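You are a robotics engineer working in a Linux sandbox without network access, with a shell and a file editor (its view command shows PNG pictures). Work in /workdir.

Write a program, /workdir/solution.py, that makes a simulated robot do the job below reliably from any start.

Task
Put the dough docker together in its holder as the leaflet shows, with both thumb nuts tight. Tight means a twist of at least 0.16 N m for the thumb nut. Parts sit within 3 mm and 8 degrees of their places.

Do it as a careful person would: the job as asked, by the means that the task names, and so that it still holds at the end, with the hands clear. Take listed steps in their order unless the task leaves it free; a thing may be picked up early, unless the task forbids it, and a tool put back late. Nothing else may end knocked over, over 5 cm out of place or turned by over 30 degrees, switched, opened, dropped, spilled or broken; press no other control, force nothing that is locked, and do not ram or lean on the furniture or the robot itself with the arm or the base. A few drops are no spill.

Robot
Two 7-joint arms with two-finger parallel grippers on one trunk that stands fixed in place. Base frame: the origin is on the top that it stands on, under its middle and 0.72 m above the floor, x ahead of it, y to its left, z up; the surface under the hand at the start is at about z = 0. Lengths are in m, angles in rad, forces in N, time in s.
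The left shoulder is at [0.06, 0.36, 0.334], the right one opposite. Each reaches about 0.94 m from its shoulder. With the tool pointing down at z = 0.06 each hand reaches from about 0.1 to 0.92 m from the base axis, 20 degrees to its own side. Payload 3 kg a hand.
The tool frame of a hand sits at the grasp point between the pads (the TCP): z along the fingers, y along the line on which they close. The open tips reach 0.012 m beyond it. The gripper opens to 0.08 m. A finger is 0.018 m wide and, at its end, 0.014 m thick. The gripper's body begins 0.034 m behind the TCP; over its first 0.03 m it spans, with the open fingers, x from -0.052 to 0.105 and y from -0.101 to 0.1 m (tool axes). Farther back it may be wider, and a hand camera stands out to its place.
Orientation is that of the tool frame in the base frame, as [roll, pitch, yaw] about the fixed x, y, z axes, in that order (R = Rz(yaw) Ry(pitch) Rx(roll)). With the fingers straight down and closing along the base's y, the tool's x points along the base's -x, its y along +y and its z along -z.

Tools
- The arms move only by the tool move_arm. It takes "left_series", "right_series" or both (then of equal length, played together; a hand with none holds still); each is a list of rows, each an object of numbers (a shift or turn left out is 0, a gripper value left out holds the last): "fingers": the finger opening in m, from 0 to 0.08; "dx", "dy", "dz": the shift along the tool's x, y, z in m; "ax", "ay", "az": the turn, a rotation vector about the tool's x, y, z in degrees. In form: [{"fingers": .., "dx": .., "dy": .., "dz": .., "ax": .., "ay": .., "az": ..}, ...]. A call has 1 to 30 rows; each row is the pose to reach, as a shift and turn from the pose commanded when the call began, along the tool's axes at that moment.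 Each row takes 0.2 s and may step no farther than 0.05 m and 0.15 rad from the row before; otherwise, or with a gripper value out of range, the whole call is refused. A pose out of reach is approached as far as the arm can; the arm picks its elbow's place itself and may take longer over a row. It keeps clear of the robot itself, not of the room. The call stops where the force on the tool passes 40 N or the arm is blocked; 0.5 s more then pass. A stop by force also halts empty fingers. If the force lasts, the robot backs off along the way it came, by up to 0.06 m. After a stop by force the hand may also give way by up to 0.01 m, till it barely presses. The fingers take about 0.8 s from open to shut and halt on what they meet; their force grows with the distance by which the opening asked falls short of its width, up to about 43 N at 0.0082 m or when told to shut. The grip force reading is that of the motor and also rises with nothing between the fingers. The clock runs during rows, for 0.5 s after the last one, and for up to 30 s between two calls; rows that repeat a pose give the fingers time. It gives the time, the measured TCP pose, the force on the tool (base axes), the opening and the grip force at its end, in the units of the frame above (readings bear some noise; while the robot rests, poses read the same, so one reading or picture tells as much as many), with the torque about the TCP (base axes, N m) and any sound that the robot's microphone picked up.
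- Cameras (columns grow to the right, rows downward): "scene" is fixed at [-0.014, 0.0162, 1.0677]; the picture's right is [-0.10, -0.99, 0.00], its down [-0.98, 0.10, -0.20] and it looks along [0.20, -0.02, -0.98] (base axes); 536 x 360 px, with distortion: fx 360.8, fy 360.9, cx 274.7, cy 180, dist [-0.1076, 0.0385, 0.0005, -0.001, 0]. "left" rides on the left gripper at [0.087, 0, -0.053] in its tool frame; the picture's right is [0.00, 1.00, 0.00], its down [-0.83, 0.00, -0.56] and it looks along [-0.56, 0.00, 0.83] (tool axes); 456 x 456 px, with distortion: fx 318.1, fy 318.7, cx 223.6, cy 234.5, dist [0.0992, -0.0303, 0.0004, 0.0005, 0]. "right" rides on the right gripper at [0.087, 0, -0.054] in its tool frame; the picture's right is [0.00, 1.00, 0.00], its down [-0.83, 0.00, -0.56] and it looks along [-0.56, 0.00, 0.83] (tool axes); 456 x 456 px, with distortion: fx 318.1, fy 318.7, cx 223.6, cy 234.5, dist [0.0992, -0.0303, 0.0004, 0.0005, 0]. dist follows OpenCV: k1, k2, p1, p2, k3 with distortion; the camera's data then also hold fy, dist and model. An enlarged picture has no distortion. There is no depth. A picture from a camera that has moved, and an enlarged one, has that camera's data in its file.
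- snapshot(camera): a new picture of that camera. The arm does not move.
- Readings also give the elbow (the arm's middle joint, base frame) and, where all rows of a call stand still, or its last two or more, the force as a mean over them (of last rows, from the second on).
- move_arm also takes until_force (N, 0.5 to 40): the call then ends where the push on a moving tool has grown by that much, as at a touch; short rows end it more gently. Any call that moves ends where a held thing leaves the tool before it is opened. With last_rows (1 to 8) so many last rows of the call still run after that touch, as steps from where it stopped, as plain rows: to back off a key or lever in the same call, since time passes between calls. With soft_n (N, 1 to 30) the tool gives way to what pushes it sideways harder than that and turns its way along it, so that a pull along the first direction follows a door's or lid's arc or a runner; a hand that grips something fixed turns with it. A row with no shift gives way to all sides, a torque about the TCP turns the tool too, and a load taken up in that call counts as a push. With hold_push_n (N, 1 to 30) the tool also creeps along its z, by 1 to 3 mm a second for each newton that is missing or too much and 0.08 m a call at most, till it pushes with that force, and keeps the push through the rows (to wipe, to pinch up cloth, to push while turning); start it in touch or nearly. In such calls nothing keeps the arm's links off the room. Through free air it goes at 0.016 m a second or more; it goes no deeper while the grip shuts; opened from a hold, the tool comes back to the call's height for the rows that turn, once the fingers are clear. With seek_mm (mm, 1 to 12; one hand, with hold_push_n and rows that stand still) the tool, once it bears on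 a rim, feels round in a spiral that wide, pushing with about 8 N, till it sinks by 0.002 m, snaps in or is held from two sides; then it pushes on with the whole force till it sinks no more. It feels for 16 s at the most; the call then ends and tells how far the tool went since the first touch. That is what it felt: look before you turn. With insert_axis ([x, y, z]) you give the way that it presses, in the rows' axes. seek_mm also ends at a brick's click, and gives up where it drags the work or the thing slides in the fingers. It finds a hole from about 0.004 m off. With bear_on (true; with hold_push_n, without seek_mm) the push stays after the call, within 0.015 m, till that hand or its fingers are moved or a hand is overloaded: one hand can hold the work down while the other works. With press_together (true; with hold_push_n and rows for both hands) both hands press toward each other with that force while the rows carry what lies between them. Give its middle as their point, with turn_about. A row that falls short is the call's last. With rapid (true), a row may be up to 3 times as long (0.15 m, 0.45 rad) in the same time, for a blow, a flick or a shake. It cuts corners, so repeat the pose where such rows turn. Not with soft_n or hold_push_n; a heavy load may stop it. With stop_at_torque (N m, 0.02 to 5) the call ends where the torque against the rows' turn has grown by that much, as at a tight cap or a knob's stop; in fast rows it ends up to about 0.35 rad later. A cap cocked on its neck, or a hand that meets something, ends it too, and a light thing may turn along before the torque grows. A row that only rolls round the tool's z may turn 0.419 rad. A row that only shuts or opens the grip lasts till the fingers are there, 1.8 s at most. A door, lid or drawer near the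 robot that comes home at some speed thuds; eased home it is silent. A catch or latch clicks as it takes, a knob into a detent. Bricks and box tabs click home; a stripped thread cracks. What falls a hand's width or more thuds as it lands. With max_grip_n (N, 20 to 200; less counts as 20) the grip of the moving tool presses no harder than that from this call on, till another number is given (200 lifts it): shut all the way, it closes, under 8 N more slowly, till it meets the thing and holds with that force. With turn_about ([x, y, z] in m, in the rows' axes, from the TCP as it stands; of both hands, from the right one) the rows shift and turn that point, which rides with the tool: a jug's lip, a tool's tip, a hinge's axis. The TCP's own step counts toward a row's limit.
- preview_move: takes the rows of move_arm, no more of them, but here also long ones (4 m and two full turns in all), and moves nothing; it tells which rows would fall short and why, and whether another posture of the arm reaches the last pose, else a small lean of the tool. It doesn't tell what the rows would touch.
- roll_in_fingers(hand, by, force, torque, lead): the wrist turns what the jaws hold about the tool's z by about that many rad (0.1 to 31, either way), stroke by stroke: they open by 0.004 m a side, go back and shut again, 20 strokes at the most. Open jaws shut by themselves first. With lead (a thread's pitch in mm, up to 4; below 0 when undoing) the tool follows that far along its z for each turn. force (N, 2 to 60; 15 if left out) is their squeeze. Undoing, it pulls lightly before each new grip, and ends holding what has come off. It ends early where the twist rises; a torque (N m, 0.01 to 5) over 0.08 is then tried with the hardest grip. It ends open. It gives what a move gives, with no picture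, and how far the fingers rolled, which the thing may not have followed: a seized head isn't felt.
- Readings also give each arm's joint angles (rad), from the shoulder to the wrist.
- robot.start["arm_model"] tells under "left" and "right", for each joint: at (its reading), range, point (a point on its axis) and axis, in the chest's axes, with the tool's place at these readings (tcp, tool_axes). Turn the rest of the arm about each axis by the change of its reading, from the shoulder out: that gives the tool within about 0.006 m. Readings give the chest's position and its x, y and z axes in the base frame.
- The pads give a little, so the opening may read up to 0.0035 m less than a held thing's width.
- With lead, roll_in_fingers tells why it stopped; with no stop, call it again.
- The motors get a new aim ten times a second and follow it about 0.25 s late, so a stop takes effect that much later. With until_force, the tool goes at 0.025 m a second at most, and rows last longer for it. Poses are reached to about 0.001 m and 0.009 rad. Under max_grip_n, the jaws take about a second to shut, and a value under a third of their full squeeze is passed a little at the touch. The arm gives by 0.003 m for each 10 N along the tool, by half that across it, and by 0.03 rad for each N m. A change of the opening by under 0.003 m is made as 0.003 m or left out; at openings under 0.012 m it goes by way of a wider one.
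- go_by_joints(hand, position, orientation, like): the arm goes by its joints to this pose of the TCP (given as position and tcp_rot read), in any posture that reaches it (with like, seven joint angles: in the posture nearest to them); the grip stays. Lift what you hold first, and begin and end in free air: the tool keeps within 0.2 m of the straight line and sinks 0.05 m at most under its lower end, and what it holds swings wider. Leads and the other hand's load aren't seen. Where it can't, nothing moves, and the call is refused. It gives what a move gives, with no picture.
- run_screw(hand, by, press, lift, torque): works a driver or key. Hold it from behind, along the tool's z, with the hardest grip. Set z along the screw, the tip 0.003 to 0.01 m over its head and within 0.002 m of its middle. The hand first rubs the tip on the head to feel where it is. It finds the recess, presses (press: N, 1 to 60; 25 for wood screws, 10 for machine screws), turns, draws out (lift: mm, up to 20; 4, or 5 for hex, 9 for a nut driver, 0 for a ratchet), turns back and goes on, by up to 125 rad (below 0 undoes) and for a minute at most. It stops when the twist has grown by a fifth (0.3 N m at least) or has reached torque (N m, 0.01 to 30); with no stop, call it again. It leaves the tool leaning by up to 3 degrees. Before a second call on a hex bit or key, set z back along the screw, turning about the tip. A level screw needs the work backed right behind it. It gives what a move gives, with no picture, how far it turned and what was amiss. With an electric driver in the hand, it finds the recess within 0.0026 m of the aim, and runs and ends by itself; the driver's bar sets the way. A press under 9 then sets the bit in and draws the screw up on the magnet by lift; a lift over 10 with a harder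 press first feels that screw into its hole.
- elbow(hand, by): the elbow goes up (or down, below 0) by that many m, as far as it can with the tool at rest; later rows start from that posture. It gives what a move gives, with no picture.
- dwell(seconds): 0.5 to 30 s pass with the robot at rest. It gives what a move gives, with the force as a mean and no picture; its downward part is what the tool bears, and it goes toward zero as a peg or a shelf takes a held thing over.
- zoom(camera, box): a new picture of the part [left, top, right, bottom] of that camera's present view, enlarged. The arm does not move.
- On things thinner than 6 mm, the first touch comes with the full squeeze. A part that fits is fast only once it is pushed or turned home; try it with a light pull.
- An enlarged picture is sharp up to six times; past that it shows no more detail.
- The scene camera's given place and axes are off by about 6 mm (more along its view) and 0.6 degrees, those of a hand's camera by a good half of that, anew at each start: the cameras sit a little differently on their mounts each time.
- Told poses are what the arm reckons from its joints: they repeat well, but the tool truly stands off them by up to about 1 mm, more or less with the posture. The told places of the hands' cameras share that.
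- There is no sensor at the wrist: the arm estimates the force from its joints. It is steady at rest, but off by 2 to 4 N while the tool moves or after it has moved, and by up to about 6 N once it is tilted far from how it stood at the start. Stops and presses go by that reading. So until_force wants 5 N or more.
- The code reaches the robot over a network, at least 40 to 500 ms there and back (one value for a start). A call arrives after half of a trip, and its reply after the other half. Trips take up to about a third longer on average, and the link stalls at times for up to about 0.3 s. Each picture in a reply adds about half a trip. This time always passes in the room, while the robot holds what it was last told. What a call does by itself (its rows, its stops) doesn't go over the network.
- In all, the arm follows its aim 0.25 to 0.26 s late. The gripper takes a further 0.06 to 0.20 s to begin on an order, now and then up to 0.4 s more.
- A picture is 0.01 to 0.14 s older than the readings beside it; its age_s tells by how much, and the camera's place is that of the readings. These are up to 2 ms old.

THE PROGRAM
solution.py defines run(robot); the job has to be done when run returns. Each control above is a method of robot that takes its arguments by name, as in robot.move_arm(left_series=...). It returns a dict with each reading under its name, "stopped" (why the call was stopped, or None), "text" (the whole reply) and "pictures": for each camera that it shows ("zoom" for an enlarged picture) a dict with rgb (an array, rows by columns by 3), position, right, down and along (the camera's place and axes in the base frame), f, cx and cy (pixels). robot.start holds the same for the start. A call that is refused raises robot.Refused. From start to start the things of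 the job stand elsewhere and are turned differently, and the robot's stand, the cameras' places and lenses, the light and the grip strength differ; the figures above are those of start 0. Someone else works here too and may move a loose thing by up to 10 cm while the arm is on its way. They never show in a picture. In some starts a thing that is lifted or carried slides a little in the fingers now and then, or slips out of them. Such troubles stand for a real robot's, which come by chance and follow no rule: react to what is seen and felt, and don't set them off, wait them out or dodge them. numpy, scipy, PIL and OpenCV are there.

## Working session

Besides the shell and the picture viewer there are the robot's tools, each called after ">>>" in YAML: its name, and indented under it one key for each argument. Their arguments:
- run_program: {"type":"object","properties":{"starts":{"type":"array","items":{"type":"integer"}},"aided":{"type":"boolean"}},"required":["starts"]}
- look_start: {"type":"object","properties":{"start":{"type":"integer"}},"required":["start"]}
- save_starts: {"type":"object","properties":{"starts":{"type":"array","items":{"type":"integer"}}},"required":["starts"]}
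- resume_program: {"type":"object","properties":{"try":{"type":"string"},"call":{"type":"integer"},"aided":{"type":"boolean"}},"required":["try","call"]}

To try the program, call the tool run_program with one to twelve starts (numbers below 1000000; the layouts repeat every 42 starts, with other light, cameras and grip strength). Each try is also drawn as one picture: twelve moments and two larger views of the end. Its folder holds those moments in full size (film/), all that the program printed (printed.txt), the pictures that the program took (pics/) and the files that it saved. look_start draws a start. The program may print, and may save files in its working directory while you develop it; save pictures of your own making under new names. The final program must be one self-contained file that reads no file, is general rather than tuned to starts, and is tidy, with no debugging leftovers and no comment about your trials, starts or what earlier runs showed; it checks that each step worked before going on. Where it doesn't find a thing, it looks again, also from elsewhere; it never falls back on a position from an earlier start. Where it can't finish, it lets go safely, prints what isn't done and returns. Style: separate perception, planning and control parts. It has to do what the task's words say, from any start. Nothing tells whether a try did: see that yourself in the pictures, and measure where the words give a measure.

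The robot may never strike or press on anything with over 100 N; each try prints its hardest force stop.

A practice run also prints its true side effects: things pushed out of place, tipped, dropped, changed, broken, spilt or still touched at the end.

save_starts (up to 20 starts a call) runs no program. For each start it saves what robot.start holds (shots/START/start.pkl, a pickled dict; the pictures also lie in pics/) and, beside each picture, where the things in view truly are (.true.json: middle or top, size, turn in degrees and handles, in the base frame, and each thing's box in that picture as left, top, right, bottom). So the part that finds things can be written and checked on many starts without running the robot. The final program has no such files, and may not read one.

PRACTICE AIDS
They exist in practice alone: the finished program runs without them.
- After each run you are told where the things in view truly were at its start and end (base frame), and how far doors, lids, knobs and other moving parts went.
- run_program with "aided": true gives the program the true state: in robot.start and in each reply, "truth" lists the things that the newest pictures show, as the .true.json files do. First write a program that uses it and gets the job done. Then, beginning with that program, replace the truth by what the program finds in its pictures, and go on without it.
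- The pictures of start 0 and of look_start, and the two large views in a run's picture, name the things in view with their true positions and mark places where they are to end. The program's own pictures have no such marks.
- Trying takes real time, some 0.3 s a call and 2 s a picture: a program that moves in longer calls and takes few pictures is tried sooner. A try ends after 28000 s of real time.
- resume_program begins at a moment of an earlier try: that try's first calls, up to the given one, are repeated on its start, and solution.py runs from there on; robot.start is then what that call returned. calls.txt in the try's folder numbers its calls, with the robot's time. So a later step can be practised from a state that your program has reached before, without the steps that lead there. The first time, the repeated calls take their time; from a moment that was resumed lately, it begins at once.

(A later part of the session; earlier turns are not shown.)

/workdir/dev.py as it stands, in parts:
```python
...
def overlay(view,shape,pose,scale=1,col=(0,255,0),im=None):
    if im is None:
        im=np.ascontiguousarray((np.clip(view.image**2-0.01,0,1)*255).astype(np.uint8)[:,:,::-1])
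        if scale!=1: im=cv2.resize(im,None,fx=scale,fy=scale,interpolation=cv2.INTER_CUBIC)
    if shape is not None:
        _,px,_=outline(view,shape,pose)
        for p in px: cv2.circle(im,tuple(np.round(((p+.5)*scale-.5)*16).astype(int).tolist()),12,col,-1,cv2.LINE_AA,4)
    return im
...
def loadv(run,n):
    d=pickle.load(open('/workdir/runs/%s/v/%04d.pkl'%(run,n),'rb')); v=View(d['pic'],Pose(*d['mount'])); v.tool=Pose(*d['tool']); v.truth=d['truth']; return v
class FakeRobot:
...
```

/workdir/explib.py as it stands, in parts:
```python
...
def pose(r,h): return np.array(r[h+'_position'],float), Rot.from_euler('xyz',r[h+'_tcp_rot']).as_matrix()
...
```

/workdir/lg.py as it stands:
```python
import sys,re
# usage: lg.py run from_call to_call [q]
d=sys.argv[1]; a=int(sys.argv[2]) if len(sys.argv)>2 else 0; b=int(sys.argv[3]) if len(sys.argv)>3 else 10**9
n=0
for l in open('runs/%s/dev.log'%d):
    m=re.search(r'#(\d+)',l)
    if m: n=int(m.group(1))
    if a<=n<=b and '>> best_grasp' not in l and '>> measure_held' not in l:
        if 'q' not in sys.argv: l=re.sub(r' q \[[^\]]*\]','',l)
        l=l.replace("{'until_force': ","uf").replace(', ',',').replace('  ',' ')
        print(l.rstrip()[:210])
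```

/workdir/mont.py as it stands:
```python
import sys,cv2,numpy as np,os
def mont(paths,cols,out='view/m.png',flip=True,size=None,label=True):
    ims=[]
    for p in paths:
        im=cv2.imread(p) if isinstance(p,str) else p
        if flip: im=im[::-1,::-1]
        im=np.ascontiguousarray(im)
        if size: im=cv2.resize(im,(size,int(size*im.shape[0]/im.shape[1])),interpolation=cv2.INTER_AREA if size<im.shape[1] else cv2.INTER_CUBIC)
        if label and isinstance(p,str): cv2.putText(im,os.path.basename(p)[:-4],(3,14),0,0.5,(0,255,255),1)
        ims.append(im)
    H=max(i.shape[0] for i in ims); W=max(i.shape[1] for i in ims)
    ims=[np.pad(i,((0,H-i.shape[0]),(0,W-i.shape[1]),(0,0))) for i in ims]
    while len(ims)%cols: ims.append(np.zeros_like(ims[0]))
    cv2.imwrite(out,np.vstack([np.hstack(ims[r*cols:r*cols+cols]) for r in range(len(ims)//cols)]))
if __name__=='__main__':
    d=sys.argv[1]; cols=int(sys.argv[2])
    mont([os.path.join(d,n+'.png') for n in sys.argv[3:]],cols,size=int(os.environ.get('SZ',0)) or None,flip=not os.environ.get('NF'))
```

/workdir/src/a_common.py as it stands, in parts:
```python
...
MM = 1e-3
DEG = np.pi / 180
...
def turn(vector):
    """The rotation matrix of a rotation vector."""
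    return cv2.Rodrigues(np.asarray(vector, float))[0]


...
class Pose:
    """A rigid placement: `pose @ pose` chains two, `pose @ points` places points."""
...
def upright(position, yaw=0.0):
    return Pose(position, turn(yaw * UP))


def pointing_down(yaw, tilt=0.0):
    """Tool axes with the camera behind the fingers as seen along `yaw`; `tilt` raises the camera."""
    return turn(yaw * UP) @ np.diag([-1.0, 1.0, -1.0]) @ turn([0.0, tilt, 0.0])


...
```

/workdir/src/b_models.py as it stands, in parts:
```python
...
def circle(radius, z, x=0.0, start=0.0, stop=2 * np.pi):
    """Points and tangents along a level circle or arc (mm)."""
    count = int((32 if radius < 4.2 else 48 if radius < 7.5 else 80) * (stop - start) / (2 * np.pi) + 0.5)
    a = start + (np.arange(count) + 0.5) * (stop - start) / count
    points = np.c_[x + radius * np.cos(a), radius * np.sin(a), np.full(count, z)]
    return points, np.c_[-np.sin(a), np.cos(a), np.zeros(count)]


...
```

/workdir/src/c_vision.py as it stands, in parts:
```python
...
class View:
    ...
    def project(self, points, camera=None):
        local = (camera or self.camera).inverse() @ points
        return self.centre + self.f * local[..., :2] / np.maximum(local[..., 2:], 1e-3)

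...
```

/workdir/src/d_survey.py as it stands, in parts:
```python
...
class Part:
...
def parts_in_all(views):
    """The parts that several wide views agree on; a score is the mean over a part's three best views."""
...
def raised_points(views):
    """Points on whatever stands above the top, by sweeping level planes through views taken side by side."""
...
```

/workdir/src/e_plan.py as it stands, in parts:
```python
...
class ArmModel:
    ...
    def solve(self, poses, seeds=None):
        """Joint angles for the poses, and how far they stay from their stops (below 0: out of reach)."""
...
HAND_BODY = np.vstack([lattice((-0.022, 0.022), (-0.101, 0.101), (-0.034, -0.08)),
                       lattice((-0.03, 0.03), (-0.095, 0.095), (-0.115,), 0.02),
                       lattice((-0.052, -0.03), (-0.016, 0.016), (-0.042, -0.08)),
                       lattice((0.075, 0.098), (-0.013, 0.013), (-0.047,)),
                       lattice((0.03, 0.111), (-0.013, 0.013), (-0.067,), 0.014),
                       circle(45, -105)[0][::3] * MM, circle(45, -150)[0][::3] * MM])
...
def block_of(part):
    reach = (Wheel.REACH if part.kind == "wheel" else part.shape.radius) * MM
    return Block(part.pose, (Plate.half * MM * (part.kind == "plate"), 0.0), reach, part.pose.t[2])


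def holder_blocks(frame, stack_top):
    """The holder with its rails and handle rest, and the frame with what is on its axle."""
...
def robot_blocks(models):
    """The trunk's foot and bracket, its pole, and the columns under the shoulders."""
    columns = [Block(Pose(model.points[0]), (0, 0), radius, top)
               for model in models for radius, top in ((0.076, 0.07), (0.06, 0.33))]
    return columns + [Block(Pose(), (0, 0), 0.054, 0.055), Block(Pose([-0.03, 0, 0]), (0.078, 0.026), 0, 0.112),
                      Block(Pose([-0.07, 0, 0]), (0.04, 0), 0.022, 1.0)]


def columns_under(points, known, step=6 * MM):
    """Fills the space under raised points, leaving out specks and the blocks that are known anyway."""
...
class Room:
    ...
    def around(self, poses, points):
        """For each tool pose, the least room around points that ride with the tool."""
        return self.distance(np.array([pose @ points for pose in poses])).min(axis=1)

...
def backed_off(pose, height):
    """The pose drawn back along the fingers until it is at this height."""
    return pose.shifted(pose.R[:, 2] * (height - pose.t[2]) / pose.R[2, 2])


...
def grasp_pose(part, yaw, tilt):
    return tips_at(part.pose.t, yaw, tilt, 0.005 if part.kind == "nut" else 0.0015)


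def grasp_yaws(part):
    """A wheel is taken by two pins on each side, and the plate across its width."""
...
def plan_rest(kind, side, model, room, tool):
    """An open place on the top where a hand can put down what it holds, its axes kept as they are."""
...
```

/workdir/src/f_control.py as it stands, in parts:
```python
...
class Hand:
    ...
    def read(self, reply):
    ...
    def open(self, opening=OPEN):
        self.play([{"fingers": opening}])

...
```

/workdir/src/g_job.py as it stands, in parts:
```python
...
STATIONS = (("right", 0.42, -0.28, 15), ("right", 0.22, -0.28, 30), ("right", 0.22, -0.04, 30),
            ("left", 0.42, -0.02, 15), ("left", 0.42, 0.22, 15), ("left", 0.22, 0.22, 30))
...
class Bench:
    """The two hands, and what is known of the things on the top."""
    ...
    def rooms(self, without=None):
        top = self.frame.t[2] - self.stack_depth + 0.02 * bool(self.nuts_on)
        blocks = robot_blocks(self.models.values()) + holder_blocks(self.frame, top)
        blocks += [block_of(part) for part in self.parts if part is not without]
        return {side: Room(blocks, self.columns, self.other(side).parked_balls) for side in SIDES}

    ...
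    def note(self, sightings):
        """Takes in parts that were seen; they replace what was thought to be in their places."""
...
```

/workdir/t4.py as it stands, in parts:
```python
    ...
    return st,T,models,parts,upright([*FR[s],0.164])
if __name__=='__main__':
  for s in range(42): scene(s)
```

View /workdir/view/m.png

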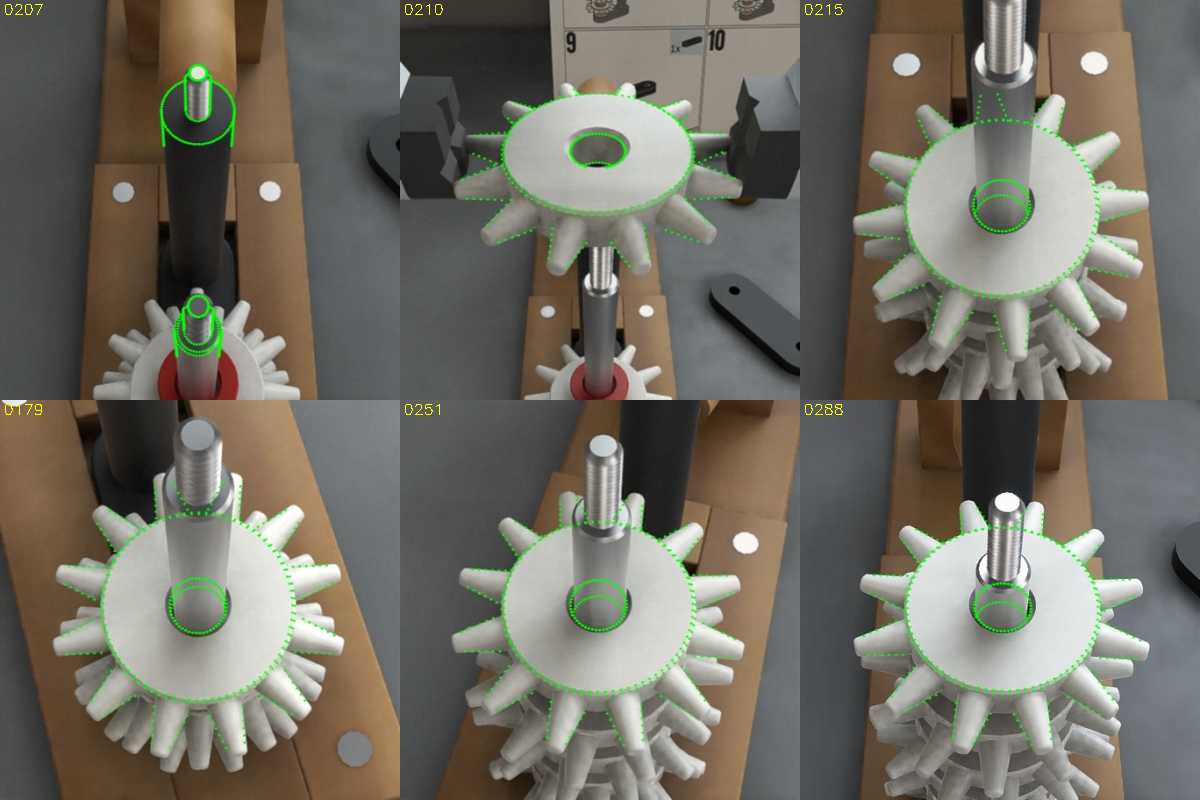

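```bash
cd /workdir; python3 lg.py 015_start17 0 70 | grep -E 'calibrate_camera [lr]'; cat > t6.py <<'E'
from dev import *
import re
def rebuild(run,start):
    log=open('runs/%s/dev.log'%run).read()
    b=Bench(FakeRobot(start))
    for side,t,r,f,y in re.findall(r'calibrate_camera (\w+) \[(.*?)\] \[(.*?)\] frame \[(.*?)\] y(\S+)',log):
        b.hands[side].mount=Pose(np.array(t.split(),float)*MM,turn(np.array(r.split(),float)*DEG))
        b.frame=upright(np.array(f.split(','),float)*MM,float(y)*DEG)
    if os.path.exists('runs/%s/bench.pkl'%run):
        d=pickle.load(open('runs/%s/bench.pkl'%run,'rb')); b.columns=cKDTree(d['columns']); b.parts=[Part(k,Pose(t,R),s) for k,t,R,s in d['parts']]; return b
    ns=sorted(int(f[-8:-4]) for f in glob.glob('runs/%s/v/*.pkl'%run))[:18]
    views=[loadv(run,n) for n in ns]
    for i,v in enumerate(views): v.camera=v.told@b.hands[STATIONS[i//3][0]].mount
    raised=np.vstack([raised_points(views[i:i+3]) for i in range(0,18,3)])
    known = robot_blocks(b.models.values()) + holder_blocks(b.frame, 0.0)
    b.note(parts_in_all(views))
    b.columns = cKDTree(columns_under(raised, known + [block_of(part) for part in b.parts if part.score > 0.8]))
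    pickle.dump(dict(frame=(b.frame.t, b.frame.R), columns=b.columns.data, parts=[(p.kind, p.pose.t, p.pose.R, p.score) for p in b.parts]), open('runs/%s/bench.pkl'%run, "wb"))
    return b
def topmap(b,extra=None):
    im=np.full((900,1400,3),255,np.uint8)
    P=lambda p:(int(700-p[1]*1000),int(800-p[0]*1000))
    C=b.columns.data; C=C[C[:,2]>0]
    for c in C[np.argsort(C[:,2])]:
        col=cv2.applyColorMap(np.uint8([[min(255,c[2]*900)]]),cv2.COLORMAP_JET)[0,0].tolist(); cv2.circle(im,P(c),3,col,-1)
    for p in b.parts: cv2.circle(im,P(p.pose.t),int(block_of(p).radius*1000),(0,0,0),1); cv2.putText(im,p.kind[:2],P(p.pose.t),0,.4,(0,0,0))
    for q in ((-0.044,-.039),(-0.044,.039),(.206,.039),(.206,-.039),(0,0),(.052,0)): cv2.circle(im,P(b.frame@np.array([*q,0])),3,(0,0,0),-1)
    return im
if __name__=='__main__':
    b=rebuild('015_start17',17)
    cv2.imwrite('view/m.png',topmap(b))
    part=min(b.parts,key=lambda p:np.linalg.norm(p.pose.t[:2]-(0.478,-0.038)))
    room=b.rooms(part)['right']
    for tilt in (0,14,30,-10,-25):
        poses=[grasp_pose(part,y,tilt*DEG) for y in grasp_yaws(part)]
        print(tilt,[np.round(room.around([backed_off(p,p.t[2]+r) for p in poses],HAND_BODY)*1e3).astype(int).tolist() for r in (0,0.15)])
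E
python3 t6.py
```

```text
 64.2 << calibrate_camera left [ 1.74 0.38 -2.36] [-0.17 -0.08 -0.29] frame [279.8,70.0,163.1] y-0.2 l0.0
 89.3 << calibrate_camera right [ 1.15 3.14 -1.53] [0.23 0.04 0.17] frame [280.6,70.3,164.6] y-0.3 l0.4
0 [[-9, -10, -6, -2, -2, -2, -2, -2, -2, -1, -1, -2, -9, -10, -6, -2, -2, -2, -13, -15, -10, -1, -1, -2], [78, 77, 63, 56, 41, 35, 34, 36, 37, 47, 54, 45, 45, 46, 50, 56, 41, 35, 34, 36, 37, 47, 61, 77]]
14 [[-9, -10, -11, -9, -1, -2, -2, -2, -1, -1, 2, -12, -9, -8, -1, -2, -1, -2, -2, -2, -1, -2, 0, 0], [35, 36, 38, 18, 22, 22, 32, 46, 61, 76, 78, 82, 74, 59, 64, 80, 65, 53, 40, 27, 16, 16, 24, 35]]
30 [[-4, -10, -15, -16, -13, -2, -2, -2, -1, 0, -15, -16, -9, -5, 0, 1, -1, -1, -1, -2, -1, -2, -1, -2], [0, -2, -1, -2, -1, 3, 31, 23, 38, 21, 20, 39, 23, 41, 72, 101, 93, 64, 36, 26, 16, 0, 0, -1]]
-10 [[-9, -9, -1, -1, -1, -1, -2, -2, -2, -2, -2, -2, -9, -10, -10, -6, -2, -2, -15, -15, -15, -4, 1, -11], [86, 68, 66, 72, 62, 49, 38, 27, 24, 24, 34, 8, 5, 4, 14, 28, 23, 23, 33, 44, 54, 49, 49, 63]]
-25 [[-9, -5, 0, 2, -2, -2, -2, -2, -3, -3, -2, -2, -5, -10, -15, -14, -10, -2, -16, -16, -14, -12, -15, -16], [36, 40, 68, 92, 83, 60, 35, 29, 12, 0, -1, 4, -1, -1, -1, 0, 0, 9, 30, 34, 51, 6, 3, 42]]
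```

View /workdir/view/m.png

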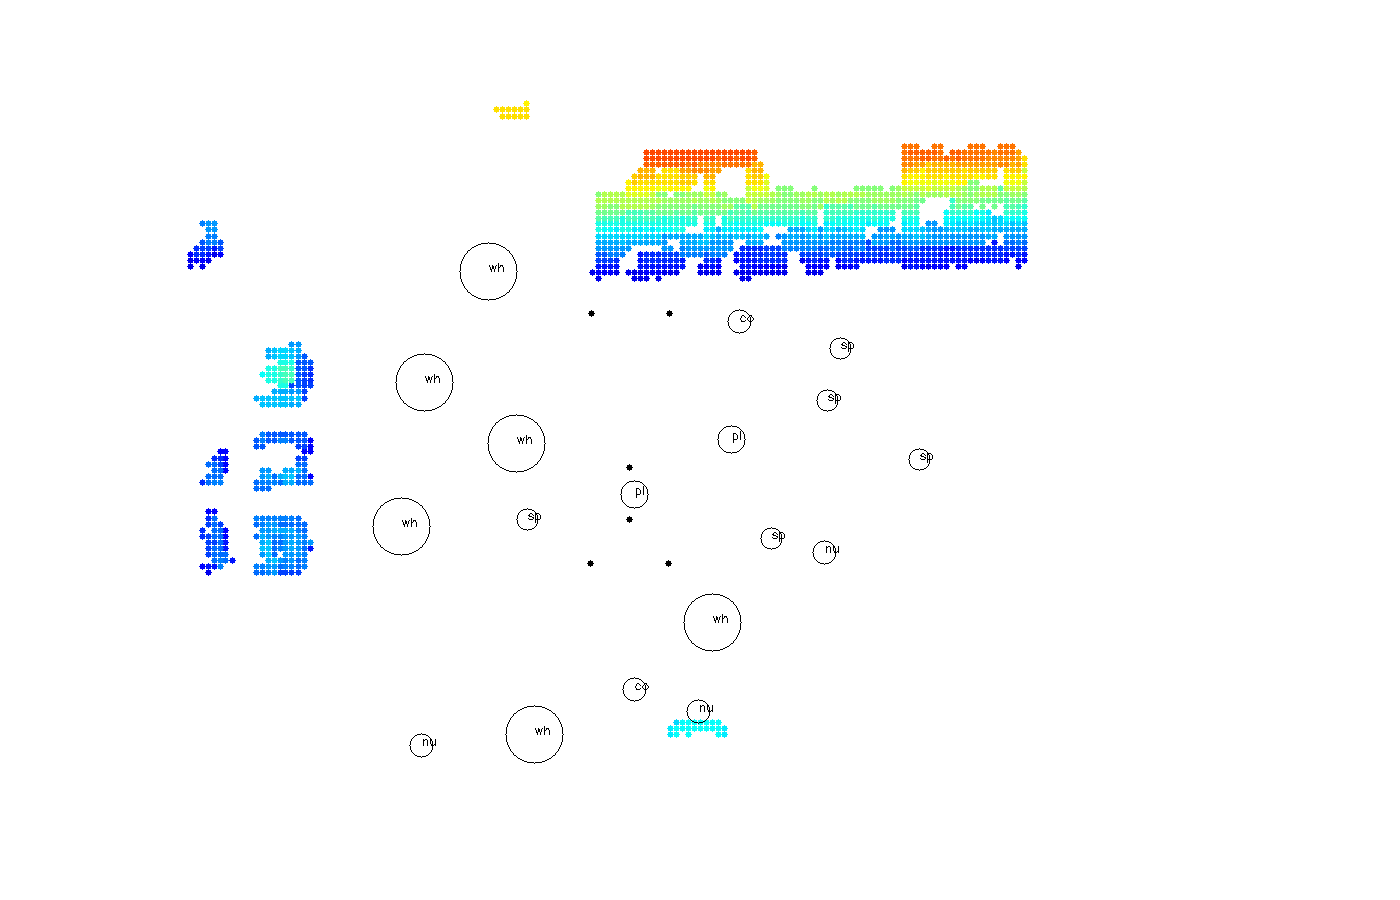

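```bash
cd /workdir; cat > t7.py <<'E'
from t6 import *
b=rebuild('015_start17',17)
ims=[]
for n in (15,17,19,34):
    try: v=loadv('015_start17',n)
    except Exception as e: print(n,e); continue
    v.camera=v.told@b.hands['right' if n<20 else 'left'].mount
    im=overlay(v,None,None,scale=1.4)
    for x in (0.048,0.078):
        for y in (-0.026,0.026):
            for z,c in ((0.112,(0,255,0)),(0.09,(0,0,255)),(0,(255,0,0))):
                p=v.project(np.array([x,y,z]))*1.4; cv2.circle(im,tuple(p.astype(int).tolist()),2,c,-1)
    ims.append(im)
mont(ims,2)
E
python3 t7.py
```

```text
(no output)
```

View /workdir/view/m.png

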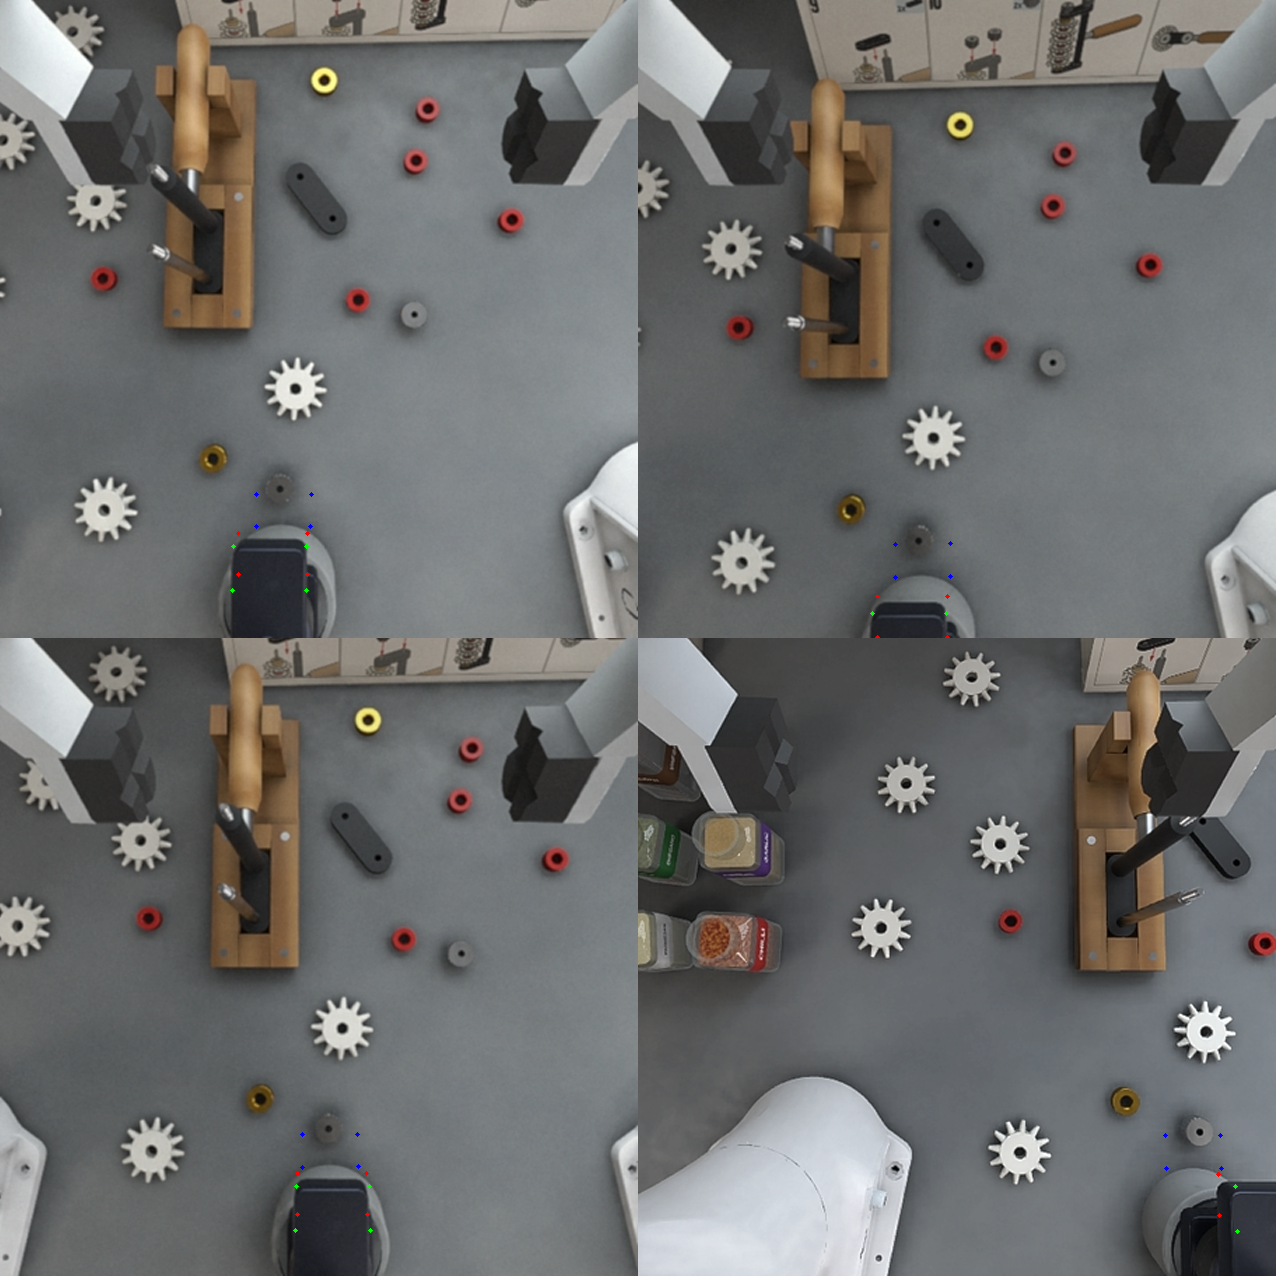

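```bash
cd /workdir; cat > t7.py <<'E'
from t6 import *
ims=[]
def mark(v):
    im=overlay(v,None,None,scale=2)
    for x in (0.048,0.078):
        for y in (-0.026,0.026):
            for z,c in ((0.112,(0,255,0)),(0,(255,0,0))):
                p=v.project(np.array([x,y,z]))*2; cv2.circle(im,tuple(p.astype(int).tolist()),2,c,-1)
    c=(v.project(np.array([0.05,0,0.08]))*2).astype(int); c=np.clip(c,150,912-150)
    return im[c[1]-150:c[1]+150,c[0]-150:c[0]+150]
for n in (15,19,34): ims.append(mark(loadv('015_start0',n)))
ims.append(mark(loadv('015_start17',34)))
for s in (0,15,17,18,25,27,1,20):
    st=pickle.load(open('shots/%d/start.pkl'%s,'rb')); p=st['pictures']['scene']; print(s,np.round(p['position'],3),np.round(p['along'],2),st['chest position'])
    ims.append(cv2.resize(np.ascontiguousarray(p['rgb'][200:360,190:350,::-1]),(300,300))[::-1,::-1])
mont(ims,4)
E
python3 t7.py
```

```text
0 [-0.014  0.016  1.068] [ 0.2  -0.02 -0.98] [-0.0001, 0.0, 0.334]
15 [-0.22  -1.339  0.571] [ 0.35  0.89 -0.31] [-0.0, 0.0001, 0.3343]
17 [-0.118  0.078  1.429] [ 0.24 -0.02 -0.97] [-0.0, -0.0, 0.3343]
18 [ 0.028 -0.034  1.046] [ 0.33  0.06 -0.94] [0.0, 0.0, 0.3341]
25 [-0.006  0.087  1.048] [ 0.36 -0.12 -0.92] [-0.0, -0.0001, 0.3341]
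27 [ 0.035 -0.668  0.893] [ 0.31  0.52 -0.79] [0.0, 0.0, 0.3341]
1 [0.07  0.064 1.081] [ 0.19 -0.01 -0.98] [0.0003, -0.0001, 0.3341]
20 [-0.062  0.003  1.044] [ 0.33 -0.07 -0.94] [-0.0, -0.0001, 0.334]
```

View /workdir/view/m.png

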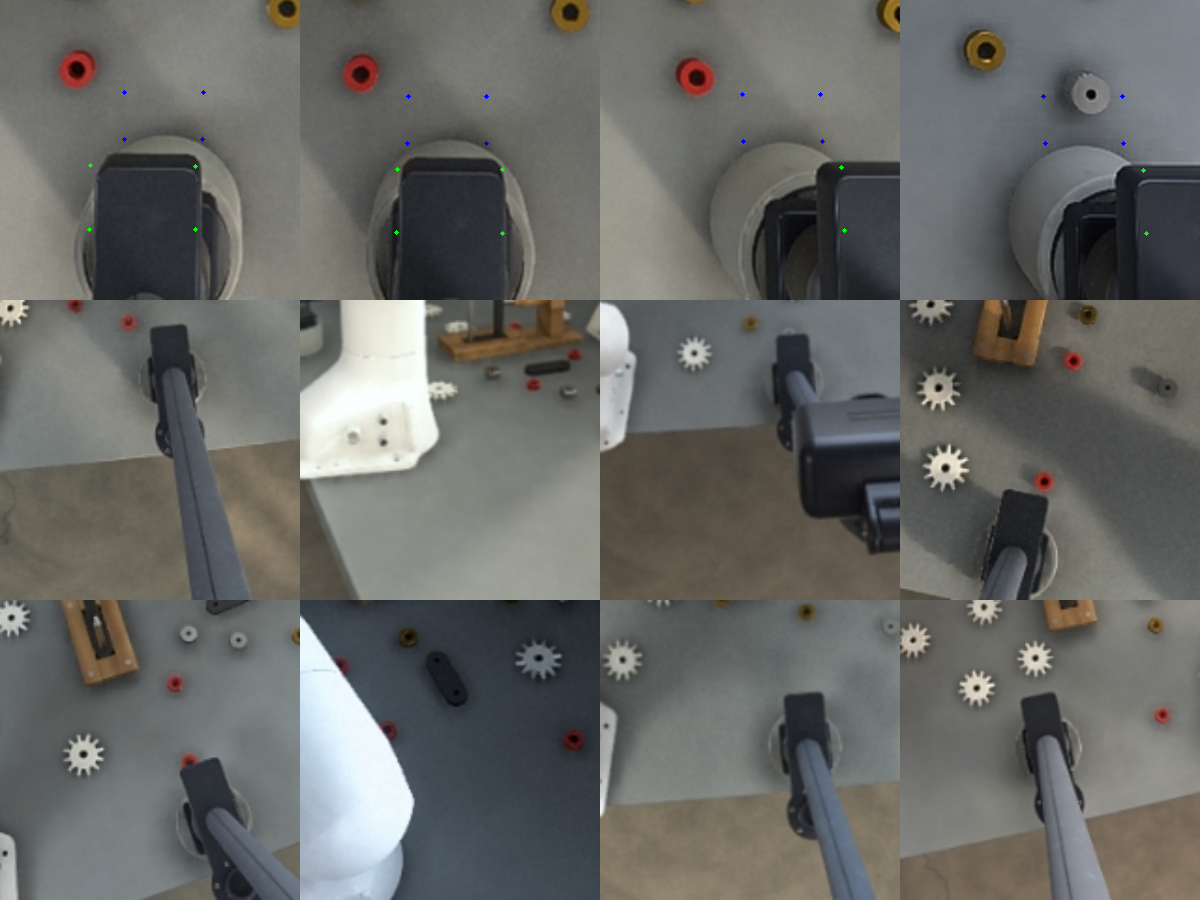

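```bash
cd /workdir; cat > t7.py <<'E'
from t6 import *
import sys
b=rebuild('015_start0',0)
X,Y,Z0,Z1=map(float,sys.argv[1:5])
ims=[]
def mark(v,S=4):
    im=overlay(v,None,None,scale=S); im=np.clip(im.astype(float)*1.8,0,255).astype(np.uint8)
    def pt(p,c): q=(v.project(np.array(p))+.5)*S-.5; cv2.circle(im,tuple(q.astype(int).tolist()),1,c,-1)
    for z,c in ((Z1,(0,255,0)),(Z0,(0,0,255))):
        for t in np.linspace(0,1,9):
            pt((X,-Y+2*Y*t,z),c); pt((X-0.06*t,Y,z),c); pt((X-0.06*t,-Y,z),c)
    for a in np.arange(-2,2,.15): pt((0.052*np.cos(a),0.052*np.sin(a),0),(255,0,0)); pt((0.052*np.cos(a),0.052*np.sin(a),0.05),(255,255,0))
    c=(v.project(np.array([0.05,0,0.08]))*S).astype(int); c=np.clip(c,200,456*S-200)
    return im[c[1]-200:c[1]+200,c[0]-200:c[0]+200]
for n in (9,13,15,19,34,38):
    v=loadv('015_start0',n); v.camera=v.told@b.hands['right' if n<20 else 'left'].mount; ims.append(mark(v))
mont(ims,3)
E
python3 t7.py 0.081 0.026 0.09 0.116
```

```text
(no output)
```

View /workdir/view/m.png

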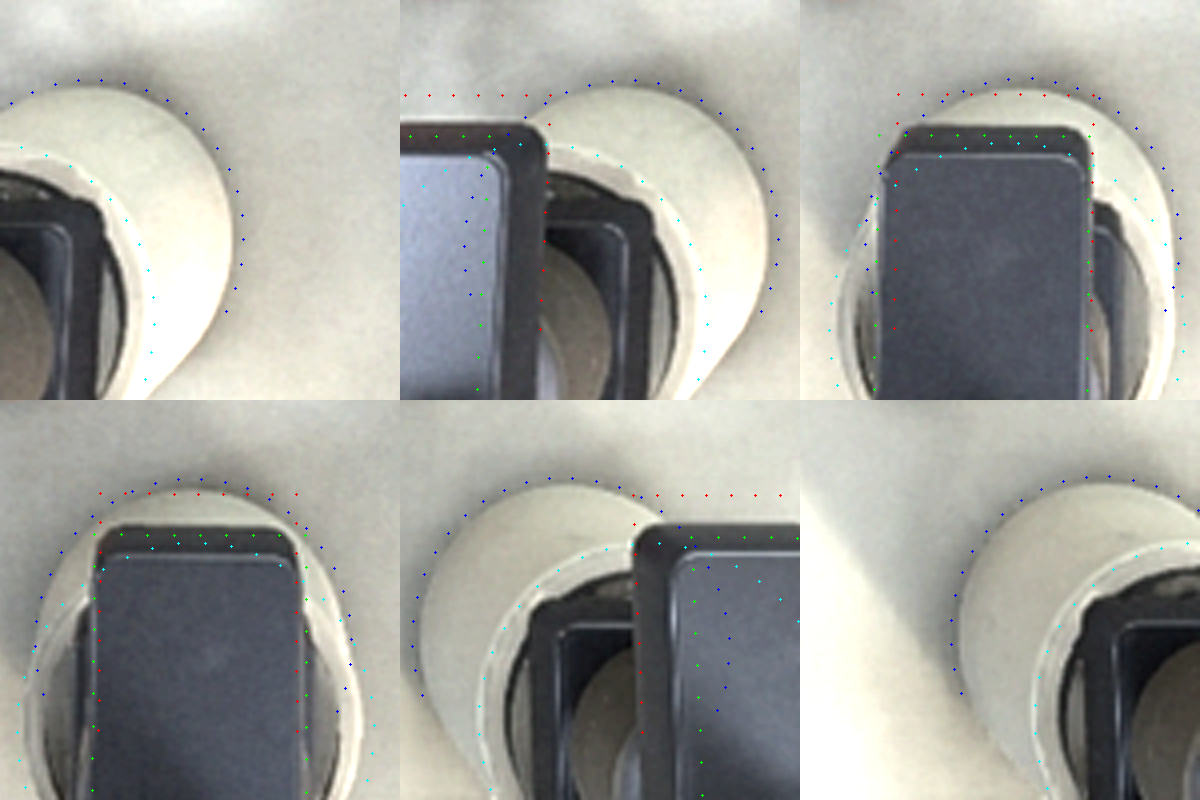

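```bash
cd /workdir; python3 t7.py 0.0725 0.0255 0.09 0.109
```

```text
(no output)
```

View /workdir/view/m.png

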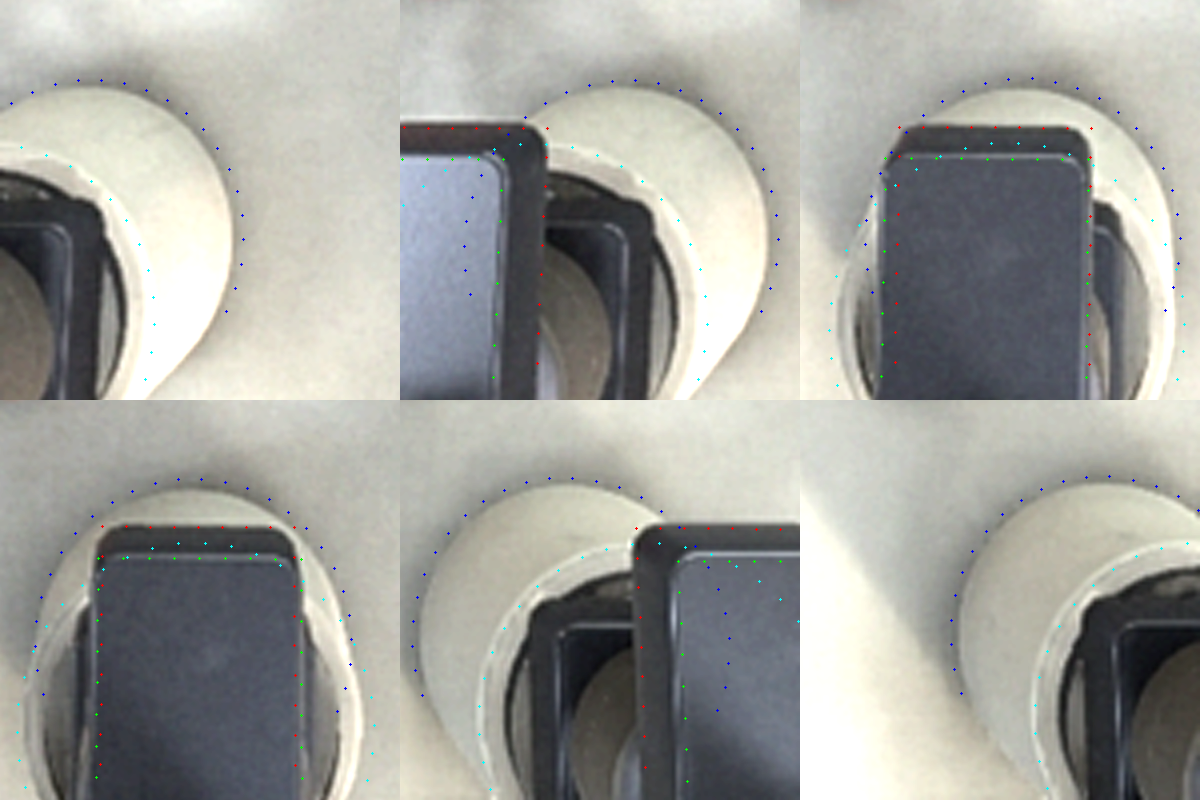

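```bash
cd /workdir; cat > t8.py <<'E'
from t6 import *
b=rebuild('015_start0',0)
print(b.models['right'].limits)
part=min(b.parts,key=lambda p:np.linalg.norm(p.pose.t[:2]-(0.371,0.075))); b.parts.remove(part)
for xy in ((0.154,0.058),(0.239,0.174),(0.093,0.059)): b.parts.remove(min(b.parts,key=lambda p:np.linalg.norm(p.pose.t[:2]-xy)))
b.parts.append(Part('spacer',upright([0.404,0.22,0.01]),1))
tool=Pose([0.3715,0.169,0.2],pointing_down(-89.8*DEG,-25*DEG))
r=plan_rest('spacer','right',b.models['right'],b.rooms()['right'],tool)
print(r.pose.t,backed_off(r.pose,0.28).t,np.round(r.angles,2),r.cost)
print(b.models['right'].solve([backed_off(r.pose,0.28)]))
E
python3 t8.py; grep -h "go_b" runs/015_start17/dev.log | sed -e 's/ w[0-9.]* F .* q/ q/' | cut -c8-120 | sed -n 12,60p
```

```text
[[-2.86234 -1.72788 -2.86234  0.10472 -2.86234 -0.57596 -3.64774]
 [ 2.86234  1.72788  2.86234  3.03687  2.86234  3.12414  2.07694]]
[ 0.37  -0.36   0.015] [ 0.36956865 -0.23642922  0.28      ] [ 2.51  1.09 -2.    2.65  0.53  1.28  1.51] 0.5525197203322822
(array([[-0.27782666, -0.68195241,  0.82458345,  2.68399531,  0.08493556,
         1.13553482,  1.90378338]]), array([0.17315662]))
#68 go_b r [178.5, 65.3, 280.2] h0.2 t13.8 q [0.99, -0.21, 0.23, 2.43, 0.32, 1.03, 1.02]   
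#75 go_b r [339.7, 70.1, 280.0] h-0.1 t14.2 q [0.77, 0.03, 0.16, 2.15, 0.22, 1.12, 0.82]   
#86 go_b r [178.5, -13.0, 280.3] h41.3 t-0.0 q [1.21, -0.5, 0.03, 2.71, 0.02, 0.93, 0.51]   
#93 go_b r [319.8, 59.9, 280.0] h-14.9 t-0.0 q [0.98, -0.1, 0.04, 2.33, 0.0, 0.91, 1.27]   
#104 go_b r [316.3, 231.8, 280.2] h60.1 t14.1 q [1.12, 0.5, 0.04, 1.46, 0.01, 1.43, 0.11]   
#111 go_b r [339.2, 69.9, 280.0] h-0.3 t14.0 q [0.99, 0.03, -0.06, 2.15, 0.22, 1.11, 0.82]   
#122 go_b r [219.9, -699.7, 479.7] h-64.9 t0.1 q [-1.16, -0.58, 0.02, 2.25, 0.01, 1.47, -0.01]   
#123 go_b l [359.0, 183.8, 279.5] h-82.2 t-0.1 q [0.53, -0.57, 0.0, 2.76, 0.0, 0.94, -0.9]   
#130 go_b l [320.0, 70.5, 280.0] h-0.3 t0.1 q [0.8, -0.42, 0.03, 2.65, 0.02, 0.91, 0.82]   
#141 go_b l [261.9, -70.6, 279.7] h30.1 t-0.3 q [1.07, -0.15, 0.07, 2.38, 0.0, 0.91, 1.65]   
#148 go_b l [318.8, 70.6, 280.7] h-0.5 t-0.3 q [0.82, -0.42, 0.03, 2.65, 0.01, 0.91, 0.83]   
#159 go_b l [219.6, 699.8, 480.1] h64.9 t-0.1 q [-1.16, -0.58, 0.02, 2.25, 0.02, 1.47, -0.01]   
#160 go_by_joints REFUSED it found no way there; nothing moved
#161 go_b r [420.0, -359.7, 420.1] h0.0 t0.1 q [0.0, -0.63, 0.0, 2.44, 0.0, 1.34, 0.0]   
#162 go_by_joints REFUSED it found no way there; nothing moved
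#163 go_b r [128.3, 140.6, 280.2] h-22.4 t13.8 q [1.05, -0.09, 0.31, 2.32, 0.34, 0.88, 1.54]   
#170 go_b r [336.6, 84.7, 279.7] h14.1 t13.9 q [0.87, 0.09, 0.1, 2.08, 0.16, 1.17, 0.64]   
#181 go_b r [397.5, -127.7, 280.0] h0.1 t0.1 q [0.59, -0.35, 0.01, 2.59, 0.01, 0.91, 0.59]   
#188 go_b r [319.4, 71.0, 279.5] h-0.2 t0.3 q [1.0, -0.07, 0.03, 2.29, 0.01, 0.92, 1.03]   
#199 go_b r [276.4, 297.4, 280.0] h117.8 t-0.2 q [1.22, 0.49, 0.04, 1.52, -0.02, 1.13, -0.8]   
#206 go_b r [320.3, 70.1, 280.1] h-0.4 t0.2 q [0.83, -0.07, 0.19, 2.3, 0.02, 0.92, 1.02]   
#217 go_b r [451.7, -141.4, 280.4] h-0.1 t-0.2 q [0.5, -0.23, 0.01, 2.47, 0.0, 0.9, 0.51]   
#224 go_b r [319.9, 70.6, 279.4] h-0.6 t0.5 q [0.97, -0.07, 0.05, 2.3, 0.01, 0.92, 1.03]   
#235 go_b r [419.2, 277.3, 279.4] h31.3 t0.0 q [1.04, 0.64, 0.02, 1.28, -0.0, 1.22, 0.51]   
#242 go_b r [319.3, 80.5, 279.7] h13.7 t0.1 q [1.0, -0.05, 0.04, 2.27, 0.0, 0.92, 0.8]   
#253 go_b r [220.0, -700.3, 480.2] h-64.8 t0.0 q [-1.15, -0.57, 0.02, 2.25, 0.01, 1.47, -0.01]   
#254 go_b l [339.3, -220.3, 280.0] h-0.0 t0.2 q [1.09, 0.34, 0.04, 1.75, -0.01, 1.06, 1.13]   
#261 go_b l [319.9, 70.8, 279.2] h-0.6 t-0.1 q [0.82, -0.42, 0.02, 2.65, 0.01, 0.91, 0.82]   
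#272 go_b l [531.4, 211.9, 279.0] h-34.9 t0.0 q [0.36, -0.09, -0.05, 2.33, -0.01, 0.91, -0.3]   
#279 go_b l [319.4, 70.3, 279.8] h-0.5 t-0.0 q [0.81, -0.42, 0.03, 2.65, 0.02, 0.91, 0.82]   
#290 go_b l [490.5, -20.4, 375.3] h-0.0 t14.9 q [0.72, 0.18, -0.06, 1.7, 0.17, 1.47, 0.63]   
#296 go_b l [490.0, -20.5, 375.2] h-0.2 t14.9 q [0.64, 0.18, 0.03, 1.7, 0.16, 1.47, 0.64]   
```

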